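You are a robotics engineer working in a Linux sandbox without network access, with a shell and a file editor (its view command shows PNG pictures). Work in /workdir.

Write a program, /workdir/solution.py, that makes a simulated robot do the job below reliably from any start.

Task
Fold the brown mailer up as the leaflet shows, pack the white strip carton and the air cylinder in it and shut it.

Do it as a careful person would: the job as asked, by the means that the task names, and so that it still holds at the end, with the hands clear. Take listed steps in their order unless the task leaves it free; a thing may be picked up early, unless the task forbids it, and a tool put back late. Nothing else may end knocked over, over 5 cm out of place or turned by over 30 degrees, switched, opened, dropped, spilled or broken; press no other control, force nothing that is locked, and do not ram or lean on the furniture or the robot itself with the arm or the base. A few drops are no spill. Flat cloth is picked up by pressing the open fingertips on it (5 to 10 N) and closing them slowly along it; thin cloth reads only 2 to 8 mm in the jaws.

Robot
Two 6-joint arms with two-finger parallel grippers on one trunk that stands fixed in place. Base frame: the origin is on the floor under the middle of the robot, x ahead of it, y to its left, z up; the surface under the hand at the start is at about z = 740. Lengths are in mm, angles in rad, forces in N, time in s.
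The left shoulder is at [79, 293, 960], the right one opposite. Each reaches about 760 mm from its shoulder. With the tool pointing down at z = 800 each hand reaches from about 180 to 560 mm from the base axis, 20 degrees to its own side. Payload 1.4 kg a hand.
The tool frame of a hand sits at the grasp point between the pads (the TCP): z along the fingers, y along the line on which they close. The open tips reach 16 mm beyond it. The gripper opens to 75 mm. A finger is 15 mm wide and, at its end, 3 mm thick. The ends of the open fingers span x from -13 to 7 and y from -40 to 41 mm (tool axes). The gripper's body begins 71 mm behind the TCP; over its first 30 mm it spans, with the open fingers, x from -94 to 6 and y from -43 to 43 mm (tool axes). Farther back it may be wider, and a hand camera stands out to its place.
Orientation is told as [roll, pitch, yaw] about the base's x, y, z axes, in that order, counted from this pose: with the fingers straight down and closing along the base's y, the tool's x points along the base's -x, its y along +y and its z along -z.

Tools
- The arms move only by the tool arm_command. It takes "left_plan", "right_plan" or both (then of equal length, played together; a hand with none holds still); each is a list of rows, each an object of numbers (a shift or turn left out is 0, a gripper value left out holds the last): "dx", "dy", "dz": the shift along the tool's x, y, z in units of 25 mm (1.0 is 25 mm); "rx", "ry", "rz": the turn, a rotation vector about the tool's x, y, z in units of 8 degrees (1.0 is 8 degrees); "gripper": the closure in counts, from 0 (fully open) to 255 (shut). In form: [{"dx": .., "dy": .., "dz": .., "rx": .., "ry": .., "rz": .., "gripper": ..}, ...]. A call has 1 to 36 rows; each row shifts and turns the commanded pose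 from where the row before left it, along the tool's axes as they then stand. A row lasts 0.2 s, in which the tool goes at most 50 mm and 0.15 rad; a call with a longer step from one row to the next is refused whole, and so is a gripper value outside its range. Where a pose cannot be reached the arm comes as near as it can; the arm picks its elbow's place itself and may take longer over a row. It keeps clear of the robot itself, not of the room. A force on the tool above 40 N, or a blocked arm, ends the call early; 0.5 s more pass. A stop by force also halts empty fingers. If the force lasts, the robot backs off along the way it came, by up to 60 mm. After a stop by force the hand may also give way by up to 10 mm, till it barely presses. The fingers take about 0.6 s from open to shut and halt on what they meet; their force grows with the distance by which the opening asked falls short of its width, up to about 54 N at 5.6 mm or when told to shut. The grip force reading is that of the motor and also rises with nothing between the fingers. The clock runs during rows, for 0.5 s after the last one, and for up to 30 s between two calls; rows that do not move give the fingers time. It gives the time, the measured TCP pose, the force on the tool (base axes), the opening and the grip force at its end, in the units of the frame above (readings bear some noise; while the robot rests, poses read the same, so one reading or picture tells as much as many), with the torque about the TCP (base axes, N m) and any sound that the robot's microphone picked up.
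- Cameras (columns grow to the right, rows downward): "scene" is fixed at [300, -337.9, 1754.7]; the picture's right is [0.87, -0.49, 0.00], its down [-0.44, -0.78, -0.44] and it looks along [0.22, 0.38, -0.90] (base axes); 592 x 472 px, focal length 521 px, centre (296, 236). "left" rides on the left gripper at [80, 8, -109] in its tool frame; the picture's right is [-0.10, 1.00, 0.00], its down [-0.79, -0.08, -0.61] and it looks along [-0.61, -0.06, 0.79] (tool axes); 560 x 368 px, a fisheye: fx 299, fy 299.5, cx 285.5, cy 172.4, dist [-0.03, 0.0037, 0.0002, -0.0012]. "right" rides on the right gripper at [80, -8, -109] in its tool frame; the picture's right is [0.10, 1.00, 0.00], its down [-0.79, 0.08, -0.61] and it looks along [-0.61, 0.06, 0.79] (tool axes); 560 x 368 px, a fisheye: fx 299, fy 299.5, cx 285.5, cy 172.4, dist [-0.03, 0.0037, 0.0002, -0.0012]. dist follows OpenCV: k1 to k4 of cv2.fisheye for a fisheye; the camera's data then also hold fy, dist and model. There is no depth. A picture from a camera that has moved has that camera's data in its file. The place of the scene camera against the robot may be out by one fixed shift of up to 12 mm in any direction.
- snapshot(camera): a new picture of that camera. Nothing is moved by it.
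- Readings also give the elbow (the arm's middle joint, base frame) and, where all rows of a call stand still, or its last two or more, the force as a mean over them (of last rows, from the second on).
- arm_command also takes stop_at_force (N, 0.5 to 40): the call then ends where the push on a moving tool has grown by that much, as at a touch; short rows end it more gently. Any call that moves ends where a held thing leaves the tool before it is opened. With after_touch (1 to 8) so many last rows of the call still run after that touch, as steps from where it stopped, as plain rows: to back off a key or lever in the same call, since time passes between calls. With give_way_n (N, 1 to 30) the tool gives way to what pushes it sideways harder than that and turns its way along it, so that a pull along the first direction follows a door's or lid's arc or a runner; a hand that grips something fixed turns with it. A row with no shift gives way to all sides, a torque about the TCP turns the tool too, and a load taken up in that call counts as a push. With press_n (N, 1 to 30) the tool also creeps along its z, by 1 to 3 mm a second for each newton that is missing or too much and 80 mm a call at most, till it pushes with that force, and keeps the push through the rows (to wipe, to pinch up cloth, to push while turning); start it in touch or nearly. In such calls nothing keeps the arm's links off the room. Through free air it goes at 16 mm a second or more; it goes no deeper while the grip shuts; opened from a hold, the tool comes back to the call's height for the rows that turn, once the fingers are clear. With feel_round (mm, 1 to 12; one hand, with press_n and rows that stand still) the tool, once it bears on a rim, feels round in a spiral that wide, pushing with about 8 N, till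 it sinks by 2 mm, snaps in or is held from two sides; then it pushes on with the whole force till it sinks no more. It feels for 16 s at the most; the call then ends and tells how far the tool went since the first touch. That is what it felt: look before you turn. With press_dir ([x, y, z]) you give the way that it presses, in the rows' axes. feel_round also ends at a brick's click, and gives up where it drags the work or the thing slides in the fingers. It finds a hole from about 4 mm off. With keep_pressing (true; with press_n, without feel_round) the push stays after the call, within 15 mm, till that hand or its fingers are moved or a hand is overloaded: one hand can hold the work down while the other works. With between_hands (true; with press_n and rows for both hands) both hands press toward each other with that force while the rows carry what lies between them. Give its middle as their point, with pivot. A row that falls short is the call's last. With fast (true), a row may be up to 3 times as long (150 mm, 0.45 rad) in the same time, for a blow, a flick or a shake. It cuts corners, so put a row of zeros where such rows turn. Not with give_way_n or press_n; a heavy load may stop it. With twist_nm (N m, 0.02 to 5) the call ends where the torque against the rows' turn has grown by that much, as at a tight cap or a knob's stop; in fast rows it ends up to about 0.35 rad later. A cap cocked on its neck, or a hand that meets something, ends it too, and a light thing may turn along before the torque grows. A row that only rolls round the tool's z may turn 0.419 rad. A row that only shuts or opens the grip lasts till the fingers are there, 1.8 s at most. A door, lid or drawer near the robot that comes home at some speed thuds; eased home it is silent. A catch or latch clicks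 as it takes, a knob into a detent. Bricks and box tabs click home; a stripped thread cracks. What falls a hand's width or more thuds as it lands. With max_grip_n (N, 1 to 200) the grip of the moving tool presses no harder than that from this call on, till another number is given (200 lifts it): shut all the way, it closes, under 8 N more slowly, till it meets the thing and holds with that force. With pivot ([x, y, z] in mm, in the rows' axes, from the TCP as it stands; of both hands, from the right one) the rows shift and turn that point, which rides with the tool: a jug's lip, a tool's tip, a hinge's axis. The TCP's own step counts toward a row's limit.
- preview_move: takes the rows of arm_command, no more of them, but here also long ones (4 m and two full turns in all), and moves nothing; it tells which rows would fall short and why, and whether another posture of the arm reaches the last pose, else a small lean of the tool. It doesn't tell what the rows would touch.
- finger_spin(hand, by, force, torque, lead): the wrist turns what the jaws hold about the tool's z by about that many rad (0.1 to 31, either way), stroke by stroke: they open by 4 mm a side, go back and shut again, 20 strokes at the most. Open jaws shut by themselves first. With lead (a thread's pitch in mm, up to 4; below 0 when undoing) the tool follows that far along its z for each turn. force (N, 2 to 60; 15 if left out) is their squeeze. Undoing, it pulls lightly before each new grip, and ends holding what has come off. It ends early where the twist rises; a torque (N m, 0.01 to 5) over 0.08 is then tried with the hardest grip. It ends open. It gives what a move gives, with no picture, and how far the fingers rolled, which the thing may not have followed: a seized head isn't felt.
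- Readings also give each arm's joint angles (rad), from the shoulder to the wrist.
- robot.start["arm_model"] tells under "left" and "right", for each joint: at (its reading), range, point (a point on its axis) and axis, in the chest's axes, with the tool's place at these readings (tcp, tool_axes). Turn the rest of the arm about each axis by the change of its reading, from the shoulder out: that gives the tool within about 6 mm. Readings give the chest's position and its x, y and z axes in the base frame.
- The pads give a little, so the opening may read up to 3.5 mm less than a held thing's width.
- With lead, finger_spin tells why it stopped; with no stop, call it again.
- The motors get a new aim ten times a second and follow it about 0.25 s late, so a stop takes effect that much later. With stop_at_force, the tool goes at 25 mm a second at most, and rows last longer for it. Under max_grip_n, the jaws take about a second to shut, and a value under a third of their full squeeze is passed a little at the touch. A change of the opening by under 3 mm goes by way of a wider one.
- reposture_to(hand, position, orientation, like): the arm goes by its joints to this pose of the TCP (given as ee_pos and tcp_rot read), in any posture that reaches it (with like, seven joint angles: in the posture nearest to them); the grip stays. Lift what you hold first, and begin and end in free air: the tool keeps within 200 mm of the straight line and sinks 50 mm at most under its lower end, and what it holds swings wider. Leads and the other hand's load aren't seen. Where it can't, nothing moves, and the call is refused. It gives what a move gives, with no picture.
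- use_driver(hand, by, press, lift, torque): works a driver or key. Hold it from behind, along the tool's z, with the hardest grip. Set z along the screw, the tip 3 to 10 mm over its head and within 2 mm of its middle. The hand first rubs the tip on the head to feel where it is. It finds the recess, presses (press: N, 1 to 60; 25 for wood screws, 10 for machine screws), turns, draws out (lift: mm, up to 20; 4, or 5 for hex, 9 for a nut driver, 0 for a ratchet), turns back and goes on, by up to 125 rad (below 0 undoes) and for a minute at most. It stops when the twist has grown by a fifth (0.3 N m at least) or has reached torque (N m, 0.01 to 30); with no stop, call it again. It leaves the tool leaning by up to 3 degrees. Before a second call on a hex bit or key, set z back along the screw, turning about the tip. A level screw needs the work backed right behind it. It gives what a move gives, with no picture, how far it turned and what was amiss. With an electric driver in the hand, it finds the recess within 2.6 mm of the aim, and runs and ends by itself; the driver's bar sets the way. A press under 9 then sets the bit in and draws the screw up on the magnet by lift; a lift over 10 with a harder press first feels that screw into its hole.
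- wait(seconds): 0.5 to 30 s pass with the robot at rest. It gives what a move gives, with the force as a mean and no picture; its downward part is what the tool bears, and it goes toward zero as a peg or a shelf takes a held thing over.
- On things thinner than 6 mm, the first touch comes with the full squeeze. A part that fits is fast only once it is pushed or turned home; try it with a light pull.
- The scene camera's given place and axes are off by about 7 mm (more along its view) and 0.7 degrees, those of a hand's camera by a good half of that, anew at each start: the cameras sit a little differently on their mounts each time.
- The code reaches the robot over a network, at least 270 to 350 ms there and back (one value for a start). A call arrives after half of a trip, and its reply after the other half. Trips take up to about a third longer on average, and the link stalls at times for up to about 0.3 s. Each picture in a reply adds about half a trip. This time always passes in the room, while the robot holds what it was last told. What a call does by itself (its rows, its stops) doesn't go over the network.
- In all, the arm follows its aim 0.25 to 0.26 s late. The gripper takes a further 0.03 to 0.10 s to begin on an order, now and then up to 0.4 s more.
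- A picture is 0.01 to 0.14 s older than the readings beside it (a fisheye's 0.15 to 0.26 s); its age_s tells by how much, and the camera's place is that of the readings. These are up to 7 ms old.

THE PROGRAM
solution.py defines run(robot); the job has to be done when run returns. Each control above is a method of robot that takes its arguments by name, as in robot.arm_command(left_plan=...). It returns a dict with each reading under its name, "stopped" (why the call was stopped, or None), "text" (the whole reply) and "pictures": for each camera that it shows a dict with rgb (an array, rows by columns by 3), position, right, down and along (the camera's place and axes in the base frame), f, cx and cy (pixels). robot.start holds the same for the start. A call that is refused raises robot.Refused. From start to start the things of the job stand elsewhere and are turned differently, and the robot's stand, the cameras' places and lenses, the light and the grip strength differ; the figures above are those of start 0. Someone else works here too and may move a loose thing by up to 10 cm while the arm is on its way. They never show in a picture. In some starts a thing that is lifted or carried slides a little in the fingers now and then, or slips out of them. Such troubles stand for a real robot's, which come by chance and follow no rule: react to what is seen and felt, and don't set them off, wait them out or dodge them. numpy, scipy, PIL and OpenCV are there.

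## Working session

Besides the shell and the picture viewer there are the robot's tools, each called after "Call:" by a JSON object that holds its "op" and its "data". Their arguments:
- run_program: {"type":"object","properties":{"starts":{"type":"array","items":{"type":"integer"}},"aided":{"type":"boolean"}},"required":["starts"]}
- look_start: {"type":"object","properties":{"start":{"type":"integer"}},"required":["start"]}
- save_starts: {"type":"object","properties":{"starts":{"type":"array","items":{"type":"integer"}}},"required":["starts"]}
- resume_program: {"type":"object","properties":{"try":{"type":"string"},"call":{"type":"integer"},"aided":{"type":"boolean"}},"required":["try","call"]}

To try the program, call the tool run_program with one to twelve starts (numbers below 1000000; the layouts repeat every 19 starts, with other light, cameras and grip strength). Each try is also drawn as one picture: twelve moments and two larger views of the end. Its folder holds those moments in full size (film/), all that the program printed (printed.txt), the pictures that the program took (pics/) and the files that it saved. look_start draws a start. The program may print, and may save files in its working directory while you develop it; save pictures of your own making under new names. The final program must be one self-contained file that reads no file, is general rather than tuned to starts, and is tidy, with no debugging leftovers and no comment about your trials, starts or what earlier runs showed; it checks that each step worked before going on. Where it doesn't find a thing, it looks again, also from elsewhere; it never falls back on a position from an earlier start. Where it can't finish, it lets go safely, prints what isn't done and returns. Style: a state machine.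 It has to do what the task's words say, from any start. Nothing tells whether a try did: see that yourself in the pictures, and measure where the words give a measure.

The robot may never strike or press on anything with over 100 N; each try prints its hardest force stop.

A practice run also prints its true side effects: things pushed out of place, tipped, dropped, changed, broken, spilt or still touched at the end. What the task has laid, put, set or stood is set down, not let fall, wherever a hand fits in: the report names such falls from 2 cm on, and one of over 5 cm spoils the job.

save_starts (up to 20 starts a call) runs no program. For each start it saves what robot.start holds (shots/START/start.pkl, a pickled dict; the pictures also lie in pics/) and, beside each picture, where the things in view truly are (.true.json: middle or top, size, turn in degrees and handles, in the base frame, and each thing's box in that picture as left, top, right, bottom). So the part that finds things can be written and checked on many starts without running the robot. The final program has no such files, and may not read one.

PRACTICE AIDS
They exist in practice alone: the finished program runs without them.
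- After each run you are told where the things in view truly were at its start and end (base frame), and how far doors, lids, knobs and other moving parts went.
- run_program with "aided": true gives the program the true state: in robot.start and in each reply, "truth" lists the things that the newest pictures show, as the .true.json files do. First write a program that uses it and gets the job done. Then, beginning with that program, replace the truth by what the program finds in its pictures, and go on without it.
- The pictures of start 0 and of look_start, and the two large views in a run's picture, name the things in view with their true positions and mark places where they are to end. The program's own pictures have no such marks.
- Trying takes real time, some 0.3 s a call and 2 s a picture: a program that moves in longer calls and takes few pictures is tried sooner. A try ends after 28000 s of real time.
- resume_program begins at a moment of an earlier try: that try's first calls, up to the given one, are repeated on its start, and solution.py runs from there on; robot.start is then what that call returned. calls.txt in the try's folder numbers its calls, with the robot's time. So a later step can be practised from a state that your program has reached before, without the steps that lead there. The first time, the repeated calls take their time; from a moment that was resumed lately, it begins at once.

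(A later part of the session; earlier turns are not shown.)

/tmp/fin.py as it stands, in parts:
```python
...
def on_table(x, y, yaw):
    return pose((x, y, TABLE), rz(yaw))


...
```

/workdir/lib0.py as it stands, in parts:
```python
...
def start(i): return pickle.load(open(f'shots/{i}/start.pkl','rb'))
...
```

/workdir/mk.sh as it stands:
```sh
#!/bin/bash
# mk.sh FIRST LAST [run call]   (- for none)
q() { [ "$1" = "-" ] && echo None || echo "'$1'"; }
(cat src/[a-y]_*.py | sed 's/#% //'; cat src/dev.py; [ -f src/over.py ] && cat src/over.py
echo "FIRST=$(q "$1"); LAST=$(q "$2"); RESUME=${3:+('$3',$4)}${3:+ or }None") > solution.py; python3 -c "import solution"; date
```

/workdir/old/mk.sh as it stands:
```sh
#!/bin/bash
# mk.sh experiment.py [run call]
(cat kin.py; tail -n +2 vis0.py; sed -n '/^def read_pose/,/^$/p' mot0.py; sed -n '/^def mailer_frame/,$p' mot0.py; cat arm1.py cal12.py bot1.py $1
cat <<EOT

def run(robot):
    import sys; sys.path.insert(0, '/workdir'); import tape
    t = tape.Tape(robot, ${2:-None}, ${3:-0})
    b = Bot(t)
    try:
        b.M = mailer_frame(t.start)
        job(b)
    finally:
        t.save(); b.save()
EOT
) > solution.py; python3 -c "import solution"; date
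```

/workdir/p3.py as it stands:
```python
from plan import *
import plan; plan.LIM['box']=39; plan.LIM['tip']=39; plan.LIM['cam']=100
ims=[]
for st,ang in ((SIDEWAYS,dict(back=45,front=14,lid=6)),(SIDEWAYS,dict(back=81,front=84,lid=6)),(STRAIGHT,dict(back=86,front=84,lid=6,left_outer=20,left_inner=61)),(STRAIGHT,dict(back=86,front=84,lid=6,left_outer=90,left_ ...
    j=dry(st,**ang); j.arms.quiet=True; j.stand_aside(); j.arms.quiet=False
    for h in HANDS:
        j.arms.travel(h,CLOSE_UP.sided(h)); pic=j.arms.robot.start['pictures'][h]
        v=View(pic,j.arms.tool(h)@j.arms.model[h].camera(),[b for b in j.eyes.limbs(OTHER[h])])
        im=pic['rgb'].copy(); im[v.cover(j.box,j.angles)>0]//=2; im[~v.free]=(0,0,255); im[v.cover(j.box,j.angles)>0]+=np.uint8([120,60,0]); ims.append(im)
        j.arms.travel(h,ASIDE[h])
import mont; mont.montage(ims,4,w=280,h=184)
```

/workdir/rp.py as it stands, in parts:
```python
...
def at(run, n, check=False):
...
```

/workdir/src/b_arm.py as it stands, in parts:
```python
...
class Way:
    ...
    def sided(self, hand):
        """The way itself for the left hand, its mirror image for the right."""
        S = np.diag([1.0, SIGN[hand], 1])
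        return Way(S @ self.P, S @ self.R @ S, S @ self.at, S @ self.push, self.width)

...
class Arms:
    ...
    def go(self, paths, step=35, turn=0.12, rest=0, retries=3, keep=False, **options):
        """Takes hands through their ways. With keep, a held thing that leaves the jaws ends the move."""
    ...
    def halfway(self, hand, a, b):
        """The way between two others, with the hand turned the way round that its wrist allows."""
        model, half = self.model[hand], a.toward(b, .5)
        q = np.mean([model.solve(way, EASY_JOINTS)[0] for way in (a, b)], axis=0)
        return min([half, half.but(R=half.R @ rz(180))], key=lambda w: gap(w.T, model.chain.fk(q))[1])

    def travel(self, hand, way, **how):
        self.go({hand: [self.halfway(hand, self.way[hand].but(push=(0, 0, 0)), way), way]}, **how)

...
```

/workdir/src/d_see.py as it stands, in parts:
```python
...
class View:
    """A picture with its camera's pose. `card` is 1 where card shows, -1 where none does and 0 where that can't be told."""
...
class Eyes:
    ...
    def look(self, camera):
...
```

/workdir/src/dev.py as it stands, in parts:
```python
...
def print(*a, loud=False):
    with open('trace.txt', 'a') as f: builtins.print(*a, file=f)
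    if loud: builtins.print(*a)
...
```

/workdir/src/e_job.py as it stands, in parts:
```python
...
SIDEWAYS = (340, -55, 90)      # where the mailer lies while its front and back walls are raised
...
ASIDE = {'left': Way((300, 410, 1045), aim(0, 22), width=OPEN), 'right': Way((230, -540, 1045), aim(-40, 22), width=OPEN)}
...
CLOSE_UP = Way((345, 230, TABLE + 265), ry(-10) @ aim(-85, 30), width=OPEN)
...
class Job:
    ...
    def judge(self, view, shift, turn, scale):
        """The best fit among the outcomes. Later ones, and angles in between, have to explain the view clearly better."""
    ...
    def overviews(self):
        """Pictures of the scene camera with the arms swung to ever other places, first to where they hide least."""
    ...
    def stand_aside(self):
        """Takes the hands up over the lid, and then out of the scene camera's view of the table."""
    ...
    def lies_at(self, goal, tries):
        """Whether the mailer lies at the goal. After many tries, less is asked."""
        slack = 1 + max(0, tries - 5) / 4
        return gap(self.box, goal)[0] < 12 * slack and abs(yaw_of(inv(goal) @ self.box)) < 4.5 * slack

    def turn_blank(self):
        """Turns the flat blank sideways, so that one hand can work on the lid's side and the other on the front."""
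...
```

View /workdir/pics/m.png

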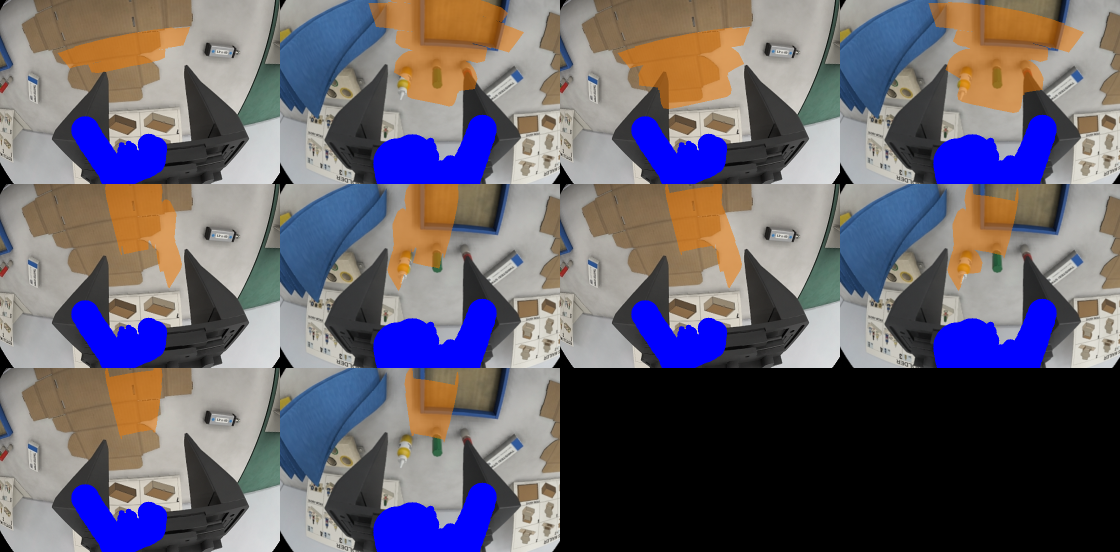

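```bash
cd /workdir; sed -i 's/^CLOSE_UP = .*/CLOSE_UP = Way((330, 220, TABLE + 265), ry(-6) @ aim(-62, 19), width=OPEN)/' src/e_job.py; ./mk.sh - -; python3 p3.py | tail -20
```

```text
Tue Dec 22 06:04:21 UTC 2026
```

View /workdir/pics/m.png

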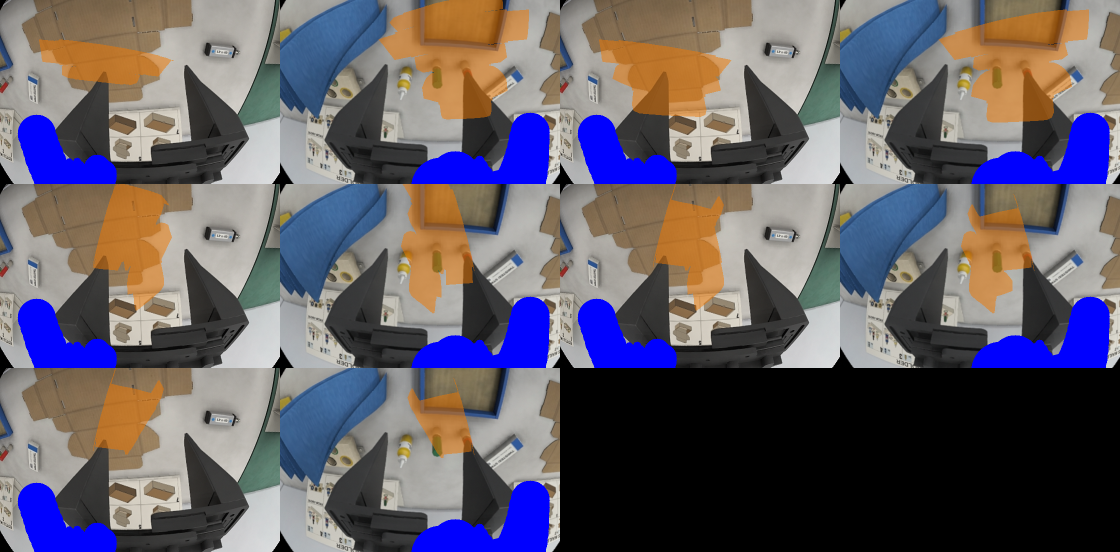

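```bash
cd /workdir; cat > src/over.py <<'E'
TMAX = 2800
_shown = View.shown; _init = Job.__init__; FORCED = [False]
def _j(self, robot):
    _init(self, robot); FORCED[0] = round(robot.start['pictures']['scene']['position'][0]) % 2 == 1; print('FORCED', FORCED[0], loud=True)
Job.__init__ = _j
View.shown = lambda s, box, angles: 0 if FORCED[0] and s.picture.get('model') != 'fisheye' else _shown(s, box, angles)
_views = Job.other_views
def _ov(self):
    if not FORCED[0]:
        yield from _views(self); return
    self.stand_aside(); V = {}
    self.arms.go({h: [self.arms.halfway(h, self.arms.way[h], CLOSE_UP.sided(h)), CLOSE_UP.sided(h)] for h in ('left',)}, rest=1)
    V['left'] = self.eyes.look('left')
    self.arms.go({'left': [self.arms.halfway('left', CLOSE_UP, ASIDE['left']), ASIDE['left']], 'right': [self.arms.halfway('right', ASIDE['right'], CLOSE_UP.sided('right')), CLOSE_UP.sided('right')]}, rest=1)
    V['right'] = self.eyes.look('right')
    self.arms.travel('right', ASIDE['right'])
    print('  log right'); self.judge(V['right'], 10, 3, 1); print('  use left')
    yield V['left']
    print('  use right')
    yield V['right']
    FORCED[0] = False; print('  use scene', loud=True)
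    try: yield from self.overviews()
    finally: FORCED[0] = True
Job.other_views = _ov
E
./mk.sh - -; python3 - <<'E'
from rp import *
j=at('062_start128',101,True); j.see=lambda **k:None
j.turn_blank()
print(j.lies_at(on_table(*SIDEWAYS),7))
E
```

```text
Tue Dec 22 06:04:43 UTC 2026
True
```

Call:
{"op": "run_program", "data": {"starts": [105,128,129,130,131,132,133,134,137,139,141,146], "aided": true}}

```text
start 105: the program ran to its end; ended at 2177 s after 734 calls; force stops 0; side effects: none; picture: runs/063_start105/film.png
truly, at the start (base frame, mm): brown mailer middle [421.0, -210.0, 741.0], turned -72.0 degrees; white strip carton middle [613.0, -381.0, 750.0], turned 14.0 degrees; brown mailer inside top [425.0, -209.0, 743.0], turned -72.0 degrees; air cylinder middle [569.0, 239.0, 749.0], turned 120.0 degrees; leaflet middle [345.0, 511.0, 873.0], turned 180.0 degrees; green plug gauge middle [532.0, -628.0, 782.0], turned -90.0 degrees; red plug gauge middle [532.0, -558.0, 782.0], turned -90.0 degrees; brown mailer right front ear middle [375.0, -358.0, 741.0], turned to -0.0 degrees (shut 90.0, open 0.0); brown mailer right inner wall middle [483.0, -405.0, 741.0], turned to 0.0 degrees (shut 90.0, open 0.0); yellow oil bottle middle [562.0, -702.0, 790.0], turned -90.0 degrees; brown mailer right wall top middle [473.0, -372.0, 741.0], turned to 0.0 degrees (shut 90.0, open 0.0); brown mailer right outer wall middle [462.0, -339.0, 741.0], turned to -0.0 degrees (shut 90.0, open 0.0); brown mailer front wall middle [335.0, -238.0, 741.0], turned to 0.0 degrees (shut 90.0, open 0.0)
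truly, at the end (base frame, mm): brown mailer middle [411.0, 74.0, 741.0], turned -96.0 degrees; leaflet middle [364.0, 537.0, 873.0], turned -179.0 degrees; brown mailer left wall top middle [421.0, 174.0, 805.0], turned to 75.1 degrees (shut 90.0, open 0.0); brown mailer left front ear middle [385.0, 177.0, 775.0], turned to 89.5 degrees (shut 90.0, open 0.0); brown mailer left lid wing middle [417.0, 166.0, 789.0], turned to 88.9 degrees (shut 90.0, open 0.0); brown mailer left outer wall middle [421.0, 177.0, 773.0], turned to 89.7 degrees (shut 90.0, open 0.0); red plug gauge middle [532.0, -558.0, 782.0], turned -90.0 degrees; green plug gauge middle [532.0, -628.0, 782.0], turned -90.0 degrees; brown mailer tuck flap middle [354.0, 80.0, 791.0], turned to 94.9 degrees (shut 90.0, open 0.0); brown mailer lid middle [411.0, 74.0, 812.0], turned to 81.5 degrees (shut 90.0, open 0.0); brown mailer front wall middle [348.0, 81.0, 773.0], turned to 83.3 degrees (shut 90.0, open 0.0)
truly, parts that move: brown mailer right front ear turns from 90 (shut) to 0 (open) degrees: -0 at the start, -7.3 to 145.9 on the way, 89.9 at the end; brown mailer right inner wall turns from 90 (shut) to 0 (open) degrees: 0 at the start, 0 to 136.7 on the way, 99.9 at the end; brown mailer right wall top turns from 90 (shut) to 0 (open) degrees: 0 at the start, 0 to 82.2 on the way, 79.3 at the end; brown mailer right outer wall turns from 90 (shut) to 0 (open) degrees: -0 at the start, -0 to 90.5 on the way, 89.7 at the end; brown mailer front wall turns from 90 (shut) to 0 (open) degrees: 0 at the start, 0 to 138.4 on the way, 83.3 at the end; brown mailer left inner wall turns from 90 (shut) to 0 (open) degrees: 0 at the start, 0 to 131.5 on the way, 104.1 at the end; brown mailer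 left back ear turns from 90 (shut) to 0 (open) degrees: 0 at the start, -8.5 to 156.7 on the way, 89.5 at the end; brown mailer left outer wall turns from 90 (shut) to 0 (open) degrees: -0 at the start, -0.5 to 91 on the way, 89.7 at the end
FORCED False
END shut t=2177 ['M(411,74,-6.0)', 'flap=95', 'F=83', 'LFe=90', 'Li=104', 'Lo=90', 'Lt=75', 'Lw=89', 'lid=82']

start 128: the program ran to its end; ended at 1088 s after 421 calls; force stops 1, the hardest at 40 N; side effects: none; picture: runs/063_start128/film.png
truly, at the start (base frame, mm): brown mailer middle [404.0, 7.0, 741.0], turned -117.0 degrees; white strip carton middle [688.0, -392.0, 750.0], turned 51.0 degrees; brown mailer inside top [408.0, 6.0, 743.0], turned -117.0 degrees; air cylinder middle [419.0, 340.0, 749.0], turned -118.0 degrees; brown mailer left front ear middle [383.0, 160.0, 741.0], turned to -0.0 degrees (shut 90.0, open 0.0); brown mailer left outer wall middle [466.0, 127.0, 741.0], turned to -0.0 degrees (shut 90.0, open 0.0); brown mailer left wall top middle [482.0, 158.0, 741.0], turned to 0.0 degrees (shut 90.0, open 0.0); brown mailer front wall middle [324.0, 49.0, 741.0], turned to 0.0 degrees (shut 90.0, open 0.0); brown mailer left inner wall middle [498.0, 189.0, 741.0], turned to 0.0 degrees (shut 90.0, open 0.0); red plug gauge middle [532.0, -508.0, 782.0], turned -90.0 degrees; green plug gauge middle [532.0, -578.0, 782.0], turned -90.0 degrees; brown mailer left back ear middle [541.0, 79.0, 741.0], turned to 0.0 degrees (shut 90.0, open 0.0); yellow oil bottle middle [562.0, -652.0, 790.0], turned -90.0 degrees; brown mailer back wall middle [485.0, -34.0, 741.0], turned to -0.0 degrees (shut 90.0, open 0.0); brown mailer right front ear middle [267.0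, -64.0, 741.0], turned to -0.0 degrees (shut 90.0, open 0.0); brown mailer right outer wall middle [342.0, -113.0, 741.0], turned to -0.0 degrees (shut 90.0, open 0.0)
truly, at the end (base frame, mm): brown mailer middle [401.0, 11.0, 741.0], turned -92.0 degrees; leaflet middle [345.0, 561.0, 873.0], turned 180.0 degrees; brown mailer left wall top middle [404.0, 111.0, 805.0], turned to 77.9 degrees (shut 90.0, open 0.0); green plug gauge middle [532.0, -578.0, 782.0], turned -90.0 degrees; red plug gauge middle [532.0, -508.0, 782.0], turned -90.0 degrees; brown mailer left front ear middle [367.0, 112.0, 775.0], turned to 89.5 degrees (shut 90.0, open 0.0); brown mailer left outer wall middle [404.0, 114.0, 773.0], turned to 89.6 degrees (shut 90.0, open 0.0); brown mailer left inner wall middle [404.0, 107.0, 775.0], turned to 101.3 degrees (shut 90.0, open 0.0)
truly, parts that move: brown mailer left front ear turns from 90 (shut) to 0 (open) degrees: -0 at the start, -6.2 to 148.6 on the way, 89.5 at the end; brown mailer left outer wall turns from 90 (shut) to 0 (open) degrees: -0 at the start, -0.6 to 90.5 on the way, 89.6 at the end; brown mailer left wall top turns from 90 (shut) to 0 (open) degrees: 0 at the start, 0 to 80.2 on the way, 77.9 at the end; brown mailer front wall turns from 90 (shut) to 0 (open) degrees: 0 at the start, 0 to 137.8 on the way, 83.4 at the end; brown mailer left inner wall turns from 90 (shut) to 0 (open) degrees: 0 at the start, 0 to 131.1 on the way, 101.3 at the end; brown mailer left back ear turns from 90 (shut) to 0 (open) degrees: 0 at the start, -11 to 152.2 on the way, 89.5 at the end; brown mailer back wall turns from 90 (shut) to 0 (open) degrees: -0 at the start, -0 to 140.2 on the way, 87 at the end; brown mailer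 right front ear turns from 90 (shut) to 0 (open) degrees: -0 at the start, -6.2 to 145.1 on the way, 89.5 at the end
FORCED False
TROUBLE 57 turn_blank a move was cut short (stopped in row 11 (left hand): the force on the tool passed its limit at 40 N  [('turn_blank', 1309), ('drag', 1292), ('go', 371)]
END shut t=1088 ['M(401,11,-2.0)', 'LFe=90', 'Li=101', 'Lo=90', 'Lt=78']

start 129: the program ran to its end; ended at 1101 s after 419 calls; force stops 1, the hardest at 40 N; side effects: none; picture: runs/063_start129/film.png
truly, at the start (base frame, mm): brown mailer middle [398.0, 80.0, 741.0], turned -59.0 degrees; white strip carton middle [493.0, -311.0, 750.0], turned 63.0 degrees; brown mailer inside top [401.0, 82.0, 743.0], turned -59.0 degrees; air cylinder middle [455.0, 320.0, 749.0], turned 66.0 degrees; leaflet middle [295.0, 611.0, 873.0], turned 180.0 degrees; red plug gauge middle [482.0, -458.0, 782.0], turned -90.0 degrees; green plug gauge middle [482.0, -528.0, 782.0], turned -90.0 degrees; brown mailer left inner wall middle [292.0, 254.0, 741.0], turned to 0.0 degrees (shut 90.0, open 0.0); yellow oil bottle middle [512.0, -602.0, 790.0], turned -90.0 degrees; brown mailer left wall top middle [310.0, 225.0, 741.0], turned to 0.0 degrees (shut 90.0, open 0.0); brown mailer left back ear middle [409.0, 234.0, 741.0], turned to 0.0 degrees (shut 90.0, open 0.0); brown mailer left outer wall middle [328.0, 195.0, 741.0], turned to -0.0 degrees (shut 90.0, open 0.0); brown mailer left lid wing middle [492.0, 272.0, 741.0], turned to 0.0 degrees (shut 90.0, open 0.0); brown mailer left front ear middle [256.0, 142.0, 741.0], turned to -0.0 degrees (shut 90.0, open 0.0)
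truly, at the end (base frame, mm): brown mailer middle [401.0, 27.0, 741.0], turned -91.0 degrees; leaflet middle [295.0, 611.0, 873.0], turned 180.0 degrees; green plug gauge middle [482.0, -528.0, 782.0], turned -90.0 degrees; red plug gauge middle [482.0, -458.0, 782.0], turned -90.0 degrees; brown mailer left wall top middle [404.0, 127.0, 805.0], turned to 77.5 degrees (shut 90.0, open 0.0); brown mailer left front ear middle [367.0, 128.0, 775.0], turned to 89.5 degrees (shut 90.0, open 0.0); yellow oil bottle middle [512.0, -602.0, 790.0], turned -90.0 degrees; brown mailer left outer wall middle [404.0, 131.0, 773.0], turned to 89.6 degrees (shut 90.0, open 0.0); brown mailer left inner wall middle [404.0, 124.0, 775.0], turned to 101.7 degrees (shut 90.0, open 0.0)
truly, parts that move: brown mailer left inner wall turns from 90 (shut) to 0 (open) degrees: 0 at the start, 0 to 132.5 on the way, 101.7 at the end; brown mailer left wall top turns from 90 (shut) to 0 (open) degrees: 0 at the start, 0 to 79.9 on the way, 77.5 at the end; brown mailer left back ear turns from 90 (shut) to 0 (open) degrees: 0 at the start, -8.1 to 148.9 on the way, 89.5 at the end; brown mailer left outer wall turns from 90 (shut) to 0 (open) degrees: -0 at the start, -0 to 90.6 on the way, 89.6 at the end; brown mailer left lid wing turns from 90 (shut) to 0 (open) degrees: 0 at the start, -0.2 to 148.5 on the way, 89.1 at the end; brown mailer left front ear turns from 90 (shut) to 0 (open) degrees: -0 at the start, -9.6 to 148.4 on the way, 89.5 at the end; brown mailer back wall turns from 90 (shut) to 0 (open) degrees: -0 at the start, -0 to 138.8 on the way, 86.9 at the end; brown mailer lid turns from 90 (shut) to 0 (open) degrees: -0 at the start, -0 to 95.4 on the way, 95.4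 at the end
FORCED False
TROUBLE 60 turn_blank a move was cut short (stopped in row 19 (left hand): the force on the tool passed its limit at 40 N  [('turn_blank', 1309), ('drag', 1292), ('go', 371)]
END shut t=1101 ['M(401,27,-1.0)', 'LFe=90', 'Li=102', 'Lo=90', 'Lt=78']

start 130: the program ran to its end; ended at 1672 s after 606 calls; force stops 0; side effects: none; picture: runs/063_start130/film.png
truly, at the start (base frame, mm): brown mailer middle [349.0, -28.0, 741.0], turned -73.0 degrees; white strip carton middle [549.0, -312.0, 750.0], turned -122.0 degrees; brown mailer inside top [353.0, -26.0, 743.0], turned -73.0 degrees; air cylinder middle [518.0, 346.0, 749.0], turned -21.0 degrees; leaflet middle [295.0, 561.0, 873.0], turned 180.0 degrees; red plug gauge middle [482.0, -508.0, 782.0], turned -90.0 degrees; green plug gauge middle [482.0, -578.0, 782.0], turned -90.0 degrees; brown mailer left inner wall middle [289.0, 168.0, 741.0], turned to 0.0 degrees (shut 90.0, open 0.0); yellow oil bottle middle [512.0, -652.0, 790.0], turned -90.0 degrees; brown mailer right inner wall middle [409.0, -223.0, 741.0], turned to 0.0 degrees (shut 90.0, open 0.0); brown mailer right front ear middle [301.0, -174.0, 741.0], turned to -0.0 degrees (shut 90.0, open 0.0); brown mailer left wall top middle [299.0, 135.0, 741.0], turned to 0.0 degrees (shut 90.0, open 0.0); brown mailer right wall top middle [399.0, -190.0, 741.0], turned to 0.0 degrees (shut 90.0, open 0.0); brown mailer right outer wall middle [388.0, -157.0, 741.0], turned to -0.0 degrees (shut 90.0, open 0.0); brown mailer left outer wall middle [310.0, 102.0, 741.0], turned to -0.0 degrees (shut 90.0, open 0.0); brown mailer left back ear middle [397.0, 119.0, 741.0], turned to 0.0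 degrees (shut 90.0, open 0.0)
truly, at the end (base frame, mm): brown mailer middle [389.0, 15.0, 741.0], turned -91.0 degrees; leaflet middle [295.0, 561.0, 873.0], turned 180.0 degrees; red plug gauge middle [482.0, -508.0, 782.0], turned -90.0 degrees; green plug gauge middle [482.0, -578.0, 782.0], turned -90.0 degrees; brown mailer left wall top middle [390.0, 115.0, 805.0], turned to 76.5 degrees (shut 90.0, open 0.0); brown mailer left front ear middle [354.0, 115.0, 775.0], turned to 89.5 degrees (shut 90.0, open 0.0); brown mailer left outer wall middle [390.0, 118.0, 773.0], turned to 89.7 degrees (shut 90.0, open 0.0); yellow oil bottle middle [512.0, -652.0, 790.0], turned -90.0 degrees; brown mailer left inner wall middle [390.0, 111.0, 775.0], turned to 102.6 degrees (shut 90.0, open 0.0)
truly, parts that move: brown mailer left inner wall turns from 90 (shut) to 0 (open) degrees: 0 at the start, 0 to 126 on the way, 102.6 at the end; brown mailer right inner wall turns from 90 (shut) to 0 (open) degrees: 0 at the start, -0.4 to 135.1 on the way, 100.2 at the end; brown mailer right front ear turns from 90 (shut) to 0 (open) degrees: -0 at the start, -10.7 to 152.4 on the way, 89.8 at the end; brown mailer left wall top turns from 90 (shut) to 0 (open) degrees: 0 at the start, 0 to 80.1 on the way, 76.5 at the end; brown mailer right wall top turns from 90 (shut) to 0 (open) degrees: 0 at the start, -0.5 to 80.9 on the way, 79 at the end; brown mailer right outer wall turns from 90 (shut) to 0 (open) degrees: -0 at the start, -0 to 90.4 on the way, 89.7 at the end; brown mailer left outer wall turns from 90 (shut) to 0 (open) degrees: -0 at the start, -0 to 90.4 on the way, 89.7 at the end; brown mailer left back ear turns from 90 (shut) to 0 (open) degrees: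 0 at the start, -7.8 to 138 on the way, 89.5 at the end
FORCED True
END shut t=1672 ['M(389,15,-1.0)', 'LFe=90', 'Li=103', 'Lo=90', 'Lt=76']

start 131: the program ran to its end; ended at 1025 s after 374 calls; force stops 0; side effects: none; picture: runs/063_start131/film.png
truly, at the start (base frame, mm): brown mailer middle [298.0, -78.0, 741.0], turned -55.0 degrees; white strip carton middle [450.0, -396.0, 750.0], turned 138.0 degrees; brown mailer inside top [302.0, -76.0, 743.0], turned -55.0 degrees; air cylinder middle [353.0, 300.0, 749.0], turned 133.0 degrees; brown mailer left back ear middle [300.0, 76.0, 741.0], turned to 0.0 degrees (shut 90.0, open 0.0); brown mailer right outer wall middle [375.0, -189.0, 741.0], turned to -0.0 degrees (shut 90.0, open 0.0); brown mailer right front ear middle [297.0, -233.0, 741.0], turned to -0.0 degrees (shut 90.0, open 0.0); brown mailer right wall top middle [395.0, -218.0, 741.0], turned to 0.0 degrees (shut 90.0, open 0.0); brown mailer left lid wing middle [381.0, 119.0, 741.0], turned to 0.0 degrees (shut 90.0, open 0.0); brown mailer right inner wall middle [415.0, -246.0, 741.0], turned to 0.0 degrees (shut 90.0, open 0.0); brown mailer left outer wall middle [222.0, 33.0, 741.0], turned to -0.0 degrees (shut 90.0, open 0.0); brown mailer back wall middle [373.0, -26.0, 741.0], turned to -0.0 degrees (shut 90.0, open 0.0); brown mailer left wall top middle [202.0, 62.0, 741.0], turned to 0.0 degrees (shut 90.0, open 0.0); brown mailer right back ear middle [444.0, -131.0, 741.0], turned to 0.0 degrees (shut 90.0, open 0.0); brown mailer lid middle [446.0, 24.0, 741.0], turned to -0.0 degrees (shut 90.0, open 0.0); brown mailer front wall middle [224.0, -129.0, 741.0], turned to 0.0 degrees (shut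 90.0, open 0.0)
truly, at the end (base frame, mm): brown mailer middle [394.0, 22.0, 741.0], turned -89.0 degrees; leaflet middle [245.0, 561.0, 873.0], turned 180.0 degrees; red plug gauge middle [432.0, -508.0, 782.0], turned -90.0 degrees; green plug gauge middle [432.0, -578.0, 782.0], turned -90.0 degrees; yellow oil bottle middle [462.0, -652.0, 790.0], turned -90.0 degrees; brown mailer left wall top middle [392.0, 122.0, 805.0], turned to 78.9 degrees (shut 90.0, open 0.0); brown mailer left front ear middle [355.0, 121.0, 775.0], turned to 89.6 degrees (shut 90.0, open 0.0); brown mailer left outer wall middle [392.0, 125.0, 773.0], turned to 89.6 degrees (shut 90.0, open 0.0); brown mailer left inner wall middle [392.0, 118.0, 775.0], turned to 100.3 degrees (shut 90.0, open 0.0)
truly, parts that move: brown mailer left back ear turns from 90 (shut) to 0 (open) degrees: 0 at the start, -9.1 to 145.5 on the way, 89.5 at the end; brown mailer right outer wall turns from 90 (shut) to 0 (open) degrees: -0 at the start, -0.5 to 90.5 on the way, 89.6 at the end; brown mailer right front ear turns from 90 (shut) to 0 (open) degrees: -0 at the start, -9.6 to 146.6 on the way, 89.5 at the end; brown mailer right wall top turns from 90 (shut) to 0 (open) degrees: 0 at the start, 0 to 80.3 on the way, 78.5 at the end; brown mailer left lid wing turns from 90 (shut) to 0 (open) degrees: 0 at the start, 0 to 148.7 on the way, 89.1 at the end; brown mailer right inner wall turns from 90 (shut) to 0 (open) degrees: 0 at the start, 0 to 135.1 on the way, 100.8 at the end; brown mailer left outer wall turns from 90 (shut) to 0 (open) degrees: -0 at the start, -0 to 90.6 on the way, 89.6 at the end; brown mailer back wall turns from 90 (shut) to 0 (open) degrees: -0 at the start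, -0 to 139.2 on the way, 86.6 at the end
FORCED False
END shut t=1024 ['M(394,22,1.0)', 'LFe=90', 'Li=100', 'Lo=90', 'Lt=79']

start 132: the program ran to its end; ended at 906 s after 323 calls; force stops 0; side effects: none; picture: runs/063_start132/film.png
truly, at the start (base frame, mm): brown mailer middle [398.0, 30.0, 742.0], turned -109.0 degrees; white strip carton middle [615.0, -351.0, 750.0], turned -3.0 degrees; brown mailer inside top [402.0, 29.0, 743.0], turned -109.0 degrees; air cylinder middle [395.0, 284.0, 751.0], turned 98.0 degrees; brown mailer front wall middle [313.0, 60.0, 741.0], turned to 0.0 degrees (shut 90.0, open 0.0); brown mailer left front ear middle [356.0, 179.0, 741.0], turned to -0.0 degrees (shut 90.0, open 0.0); brown mailer right front ear middle [272.0, -59.0, 741.0], turned to 0.0 degrees (shut 90.0, open 0.0); brown mailer left outer wall middle [443.0, 157.0, 741.0], turned to -0.0 degrees (shut 90.0, open 0.0); brown mailer left wall top middle [455.0, 190.0, 741.0], turned to 0.0 degrees (shut 90.0, open 0.0); brown mailer right outer wall middle [353.0, -97.0, 742.0], turned to -0.0 degrees (shut 90.0, open 0.0); brown mailer left inner wall middle [466.0, 222.0, 741.0], turned to 0.0 degrees (shut 90.0, open 0.0); red plug gauge middle [532.0, -508.0, 782.0], turned -90.0 degrees; brown mailer right wall top middle [342.0, -130.0, 742.0], turned to -0.0 degrees (shut 90.0, open 0.0); brown mailer back wall middle [484.0, 0.0, 742.0], turned to -0.0 degrees (shut 90.0, open 0.0); green plug gauge middle [532.0, -578.0, 782.0], turned -90.0 degrees; brown mailer left back ear middle [524.0, 119.0, 742.0], turned to 0.0 degrees (shut 90.0, open 0.0)
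truly, at the end (base frame, mm): brown mailer middle [357.0, 59.0, 742.0], turned 10.0 degrees; white strip carton middle [615.0, -351.0, 750.0], turned -3.0 degrees; brown mailer inside top [356.0, 63.0, 743.0], turned 10.0 degrees; air cylinder middle [557.0, 322.0, 749.0], turned 154.0 degrees; leaflet middle [345.0, 561.0, 873.0], turned 180.0 degrees; brown mailer lid middle [353.0, 85.0, 848.0], turned to 43.9 degrees (shut 90.0, open 0.0); brown mailer tuck flap middle [361.0, 37.0, 918.0], turned to -14.7 degrees (shut 90.0, open 0.0); brown mailer right lid wing middle [466.0, 104.0, 849.0], turned to 0.1 degrees (shut 90.0, open 0.0); brown mailer back wall middle [347.0, 119.0, 773.0], turned to 86.1 degrees (shut 90.0, open 0.0); brown mailer left lid wing middle [239.0, 65.0, 849.0], turned to -0.2 degrees (shut 90.0, open 0.0); red plug gauge middle [532.0, -508.0, 782.0], turned -90.0 degrees; green plug gauge middle [532.0, -578.0, 782.0], turned -90.0 degrees; brown mailer right back ear middle [471.0, 141.0, 772.0], turned to -1.1 degrees (shut 90.0, open 0.0); brown mailer left back ear middle [222.0, 98.0, 772.0], turned to -1.1 degrees (shut 90.0, open 0.0)
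truly, parts that move: brown mailer front wall turns from 90 (shut) to 0 (open) degrees: 0 at the start, 0 to 35.7 on the way, 12.5 at the end; brown mailer left front ear turns from 90 (shut) to 0 (open) degrees: -0 at the start, -0.2 to 0.1 on the way, -0.2 at the end; brown mailer right front ear turns from 90 (shut) to 0 (open) degrees: 0 at the start, -0.3 to 0.1 on the way, -0.3 at the end; brown mailer left outer wall turns from 90 (shut) to 0 (open) degrees: -0 at the start, -1.1 to -0 on the way, -1.1 at the end; brown mailer left wall top turns from 90 (shut) to 0 (open) degrees: 0 at the start, -0.1 to 0.5 on the way, -0.1 at the end; brown mailer right outer wall turns from 90 (shut) to 0 (open) degrees: -0 at the start, -0 to 0.3 on the way, 0 at the end; brown mailer left inner wall turns from 90 (shut) to 0 (open) degrees: 0 at the start, -0.1 to 0 on the way, -0.1 at the end; brown mailer right wall top turns from 90 (shut) to 0 (open) degrees: -0 at the start, -0 to 0.2 on the way, 0 at the end
FORCED True
TROUBLE 201 turn_back the card is not in the right hand [('turn_back', 1479), ('slide', 1465), ('check_pinch', 1389)]
TROUBLE 214 turn_back the card is not in the right hand [('turn_back', 1479), ('slide', 1465), ('check_pinch', 1389)]
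TROUBLE 227 turn_back the card is not in the right hand [('turn_back', 1479), ('slide', 1465), ('check_pinch', 1389)]
TROUBLE 240 turn_back the card is not in the right hand [('turn_back', 1479), ('slide', 1465), ('check_pinch', 1389)]
TROUBLE 253 turn_back the card is not in the right hand [('turn_back', 1479), ('slide', 1465), ('check_pinch', 1389)]
TROUBLE 266 turn_back the card is not in the right hand [('turn_back', 1479), ('slide', 1465), ('check_pinch', 1389)]
TROUBLE 279 turn_back the card is not in the right hand [('turn_back', 1479), ('slide', 1465), ('check_pinch', 1389)]
TROUBLE 292 turn_back the card is not in the right hand [('turn_back', 1479), ('slide', 1465), ('check_pinch', 1389)]
TROUBLE 305 turn_back the card is not in the right hand [('turn_back', 1479), ('slide', 1465), ('check_pinch', 1389)]
TROUBLE 318 turn_back the card is not in the right hand [('turn_back', 1479), ('slide', 1465), ('check_pinch', 1389)]
END turn_back t=906 ['M(357,59,100.0 t0 z1)', 'B=86', 'flap=-15', 'LBe=-1', 'lid=44', 'RBe=-1']

start 133: the program ran to its end; ended at 1711 s after 622 calls; force stops 0; side effects: none; picture: runs/063_start133/film.png
truly, at the start (base frame, mm): brown mailer middle [430.0, 6.0, 741.0], turned -116.0 degrees; white strip carton middle [627.0, -292.0, 750.0], turned -51.0 degrees; brown mailer inside top [433.0, 5.0, 743.0], turned -116.0 degrees; air cylinder middle [553.0, 355.0, 749.0], turned -72.0 degrees; brown mailer front wall middle [349.0, 47.0, 741.0], turned to 0.0 degrees (shut 90.0, open 0.0); brown mailer left front ear middle [406.0, 159.0, 741.0], turned to -0.0 degrees (shut 90.0, open 0.0); brown mailer left outer wall middle [490.0, 127.0, 741.0], turned to -0.0 degrees (shut 90.0, open 0.0); brown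 mailer right front ear middle [294.0, -67.0, 741.0], turned to -0.0 degrees (shut 90.0, open 0.0); brown mailer left wall top middle [505.0, 159.0, 741.0], turned to 0.0 degrees (shut 90.0, open 0.0); brown mailer left inner wall middle [521.0, 189.0, 741.0], turned to 0.0 degrees (shut 90.0, open 0.0); brown mailer right outer wall middle [370.0, -114.0, 741.0], turned to -0.0 degrees (shut 90.0, open 0.0); green plug gauge middle [532.0, -478.0, 782.0], turned -90.0 degrees; red plug gauge middle [532.0, -408.0, 782.0], turned -90.0 degrees; brown mailer back wall middle [511.0, -34.0, 741.0], turned to -0.0 degrees (shut 90.0, open 0.0); brown mailer left back ear middle [566.0, 80.0, 741.0], turned to 0.0 degrees (shut 90.0, open 0.0); brown mailer right wall top middle [354.0, -146.0, 741.0], turned to 0.0 degrees (shut 90.0, open 0.0)
truly, at the end (base frame, mm): brown mailer middle [395.0, 30.0, 741.0], turned -91.0 degrees; leaflet middle [345.0, 661.0, 873.0], turned 180.0 degrees; brown mailer left wall top middle [397.0, 130.0, 805.0], turned to 78.0 degrees (shut 90.0, open 0.0); brown mailer left front ear middle [361.0, 131.0, 775.0], turned to 89.6 degrees (shut 90.0, open 0.0); brown mailer left outer wall middle [397.0, 133.0, 773.0], turned to 89.7 degrees (shut 90.0, open 0.0); brown mailer left inner wall middle [397.0, 126.0, 775.0], turned to 101.2 degrees (shut 90.0, open 0.0); green plug gauge middle [532.0, -478.0, 782.0], turned -90.0 degrees; red plug gauge middle [532.0, -408.0, 782.0], turned -90.0 degrees; yellow oil bottle middle [562.0, -552.0, 790.0], turned -90.0 degrees
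truly, parts that move: brown mailer front wall turns from 90 (shut) to 0 (open) degrees: 0 at the start, 0 to 140.3 on the way, 83.4 at the end; brown mailer left front ear turns from 90 (shut) to 0 (open) degrees: -0 at the start, -11.3 to 151.7 on the way, 89.6 at the end; brown mailer left outer wall turns from 90 (shut) to 0 (open) degrees: -0 at the start, -0.7 to 90.5 on the way, 89.7 at the end; brown mailer right front ear turns from 90 (shut) to 0 (open) degrees: -0 at the start, -11.3 to 149.5 on the way, 89.6 at the end; brown mailer left wall top turns from 90 (shut) to 0 (open) degrees: 0 at the start, 0 to 79.9 on the way, 78 at the end; brown mailer left inner wall turns from 90 (shut) to 0 (open) degrees: 0 at the start, 0 to 130.4 on the way, 101.2 at the end; brown mailer right outer wall turns from 90 (shut) to 0 (open) degrees: -0 at the start, -0 to 90.4 on the way, 89.6 at the end; brown mailer back wall turns from 90 (shut) to 0 (open) degrees: -0 at the start, -0 to 138.4 on the way, 89 at the end
FORCED True
END shut t=1711 ['M(395,30,-1.0)', 'LFe=90', 'Li=101', 'Lo=90', 'Lt=78']

start 134: the program ran to its end; ended at 1766 s after 648 calls; force stops 0; side effects: none; picture: runs/063_start134/film.png
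truly, at the start (base frame, mm): brown mailer middle [396.0, -80.0, 741.0], turned -123.0 degrees; white strip carton middle [562.0, -358.0, 750.0], turned 16.0 degrees; brown mailer inside top [399.0, -82.0, 743.0], turned -123.0 degrees; air cylinder middle [551.0, 249.0, 749.0], turned 42.0 degrees; brown mailer left front ear middle [389.0, 74.0, 741.0], turned to -0.0 degrees (shut 90.0, open 0.0); brown mailer front wall middle [320.0, -31.0, 741.0], turned to 0.0 degrees (shut 90.0, open 0.0); brown mailer left outer wall middle [469.0, 33.0, 741.0], turned to -0.0 degrees (shut 90.0, open 0.0); brown mailer left wall top middle [488.0, 63.0, 741.0], turned to 0.0 degrees (shut 90.0, open 0.0); brown mailer left inner wall middle [507.0, 91.0, 741.0], turned to 0.0 degrees (shut 90.0, open 0.0); green plug gauge middle [532.0, -578.0, 782.0], turned -90.0 degrees; red plug gauge middle [532.0, -508.0, 782.0], turned -90.0 degrees; brown mailer right front ear middle [252.0, -138.0, 741.0], turned to -0.0 degrees (shut 90.0, open 0.0); brown mailer left back ear middle [539.0, -22.0, 741.0], turned to 0.0 degrees (shut 90.0, open 0.0); yellow oil bottle middle [562.0, -652.0, 790.0], turned -90.0 degrees; brown mailer back wall middle [472.0, -129.0, 741.0], turned to -0.0 degrees (shut 90.0, open 0.0); brown mailer right outer wall middle [323.0, -193.0, 741.0], turned to -0.0 degrees (shut 90.0, open 0.0)
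truly, at the end (base frame, mm): brown mailer middle [413.0, 18.0, 741.0], turned -94.0 degrees; leaflet middle [345.0, 561.0, 873.0], turned 180.0 degrees; brown mailer left wall top middle [420.0, 118.0, 805.0], turned to 78.5 degrees (shut 90.0, open 0.0); brown mailer left front ear middle [384.0, 121.0, 774.0], turned to 89.6 degrees (shut 90.0, open 0.0); red plug gauge middle [532.0, -508.0, 782.0], turned -90.0 degrees; green plug gauge middle [532.0, -578.0, 782.0], turned -90.0 degrees; brown mailer left outer wall middle [421.0, 121.0, 773.0], turned to 89.6 degrees (shut 90.0, open 0.0); brown mailer left inner wall middle [420.0, 114.0, 775.0], turned to 100.8 degrees (shut 90.0, open 0.0)
truly, parts that move: brown mailer left front ear turns from 90 (shut) to 0 (open) degrees: -0 at the start, -11.4 to 149.5 on the way, 89.6 at the end; brown mailer front wall turns from 90 (shut) to 0 (open) degrees: 0 at the start, 0 to 140.4 on the way, 83.4 at the end; brown mailer left outer wall turns from 90 (shut) to 0 (open) degrees: -0 at the start, -0.7 to 90.5 on the way, 89.6 at the end; brown mailer left wall top turns from 90 (shut) to 0 (open) degrees: 0 at the start, 0 to 79.9 on the way, 78.5 at the end; brown mailer left inner wall turns from 90 (shut) to 0 (open) degrees: 0 at the start, -0.1 to 132.8 on the way, 100.8 at the end; brown mailer right front ear turns from 90 (shut) to 0 (open) degrees: -0 at the start, -11.4 to 148.2 on the way, 89.6 at the end; brown mailer left back ear turns from 90 (shut) to 0 (open) degrees: 0 at the start, -9.9 to 148.7 on the way, 89.5 at the end; brown mailer back wall turns from 90 (shut) to 0 (open) degrees: -0 at the start, -0 to 139.6 on the way, 88.8 at the end
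FORCED True
TROUBLE 583 tuck lid and flap are not between the jaws [('tuck', 1804), ('take_wedge', 1778)]
END shut t=1766 ['M(413,18,-4.0)', 'LFe=90', 'Li=101', 'Lo=90', 'Lt=78']

start 137: the program ran to its end; ended at 1614 s after 589 calls; force stops 0; side effects: none; picture: runs/063_start137/film.png
truly, at the start (base frame, mm): brown mailer middle [255.0, -80.0, 742.0], turned -103.0 degrees; white strip carton middle [517.0, -266.0, 752.0], turned -74.0 degrees; brown mailer inside top [259.0, -81.0, 743.0], turned -103.0 degrees; air cylinder middle [358.0, 289.0, 749.0], turned -55.0 degrees; green plug gauge middle [382.0, -528.0, 782.0], turned -90.0 degrees; red plug gauge middle [382.0, -458.0, 782.0], turned -90.0 degrees; brown mailer left wall top middle [295.0, 86.0, 742.0], turned to -0.0 degrees (shut 90.0, open 0.0); brown mailer left outer wall middle [287.0, 52.0, 742.0], turned to -0.0 degrees (shut 90.0, open 0.0); brown mailer left inner wall middle [303.0, 119.0, 742.0], turned to -0.0 degrees (shut 90.0, open 0.0); brown mailer left front ear middle [198.0, 64.0, 742.0], turned to -0.0 degrees (shut 90.0, open 0.0); yellow oil bottle middle [412.0, -602.0, 790.0], turned -90.0 degrees; brown mailer left back ear middle [371.0, 22.0, 742.0], turned to 0.0 degrees (shut 90.0, open 0.0); brown mailer front wall middle [167.0, -59.0, 742.0], turned to -0.0 degrees (shut 90.0, open 0.0); brown mailer right inner wall middle [208.0, -278.0, 742.0], turned to -0.0 degrees (shut 90.0, open 0.0); brown mailer back wall middle [343.0, -101.0, 742.0], turned to -0.0 degrees (shut 90.0, open 0.0); brown mailer left lid wing middle [457.0, -9.0, 741.0], turned to 0.0 degrees (shut 90.0, open 0.0)
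truly, at the end (base frame, mm): brown mailer middle [392.0, 11.0, 741.0], turned -92.0 degrees; green plug gauge middle [382.0, -528.0, 782.0], turned -90.0 degrees; red plug gauge middle [382.0, -458.0, 782.0], turned -90.0 degrees; leaflet middle [195.0, 611.0, 873.0], turned 180.0 degrees; yellow oil bottle middle [412.0, -602.0, 790.0], turned -90.0 degrees; brown mailer left wall top middle [396.0, 111.0, 805.0], turned to 77.8 degrees (shut 90.0, open 0.0); brown mailer left front ear middle [360.0, 112.0, 775.0], turned to 89.6 degrees (shut 90.0, open 0.0); brown mailer left outer wall middle [396.0, 114.0, 773.0], turned to 89.7 degrees (shut 90.0, open 0.0); brown mailer left inner wall middle [396.0, 107.0, 775.0], turned to 101.4 degrees (shut 90.0, open 0.0)
truly, parts that move: brown mailer left wall top turns from 90 (shut) to 0 (open) degrees: -0 at the start, -0 to 81.5 on the way, 77.8 at the end; brown mailer left outer wall turns from 90 (shut) to 0 (open) degrees: -0 at the start, -0 to 90.4 on the way, 89.7 at the end; brown mailer left inner wall turns from 90 (shut) to 0 (open) degrees: -0 at the start, -0 to 128.5 on the way, 101.4 at the end; brown mailer left front ear turns from 90 (shut) to 0 (open) degrees: -0 at the start, -10.2 to 148.4 on the way, 89.6 at the end; brown mailer left back ear turns from 90 (shut) to 0 (open) degrees: 0 at the start, -8.5 to 137.1 on the way, 89.5 at the end; brown mailer front wall turns from 90 (shut) to 0 (open) degrees: -0 at the start, -0 to 139.8 on the way, 83.4 at the end; brown mailer right inner wall turns from 90 (shut) to 0 (open) degrees: -0 at the start, -0.1 to 133.9 on the way, 100.9 at the end; brown mailer back wall turns from 90 (shut) to 0 (open) degrees: -0 at the start, -0 to 139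 on the way, 91.2 at the end
FORCED True
END shut t=1613 ['M(392,11,-2.0)', 'LFe=90', 'Li=101', 'Lo=90', 'Lt=78']

start 139: the program ran to its end; ended at 1633 s after 589 calls; force stops 0; side effects: none; picture: runs/063_start139/film.png
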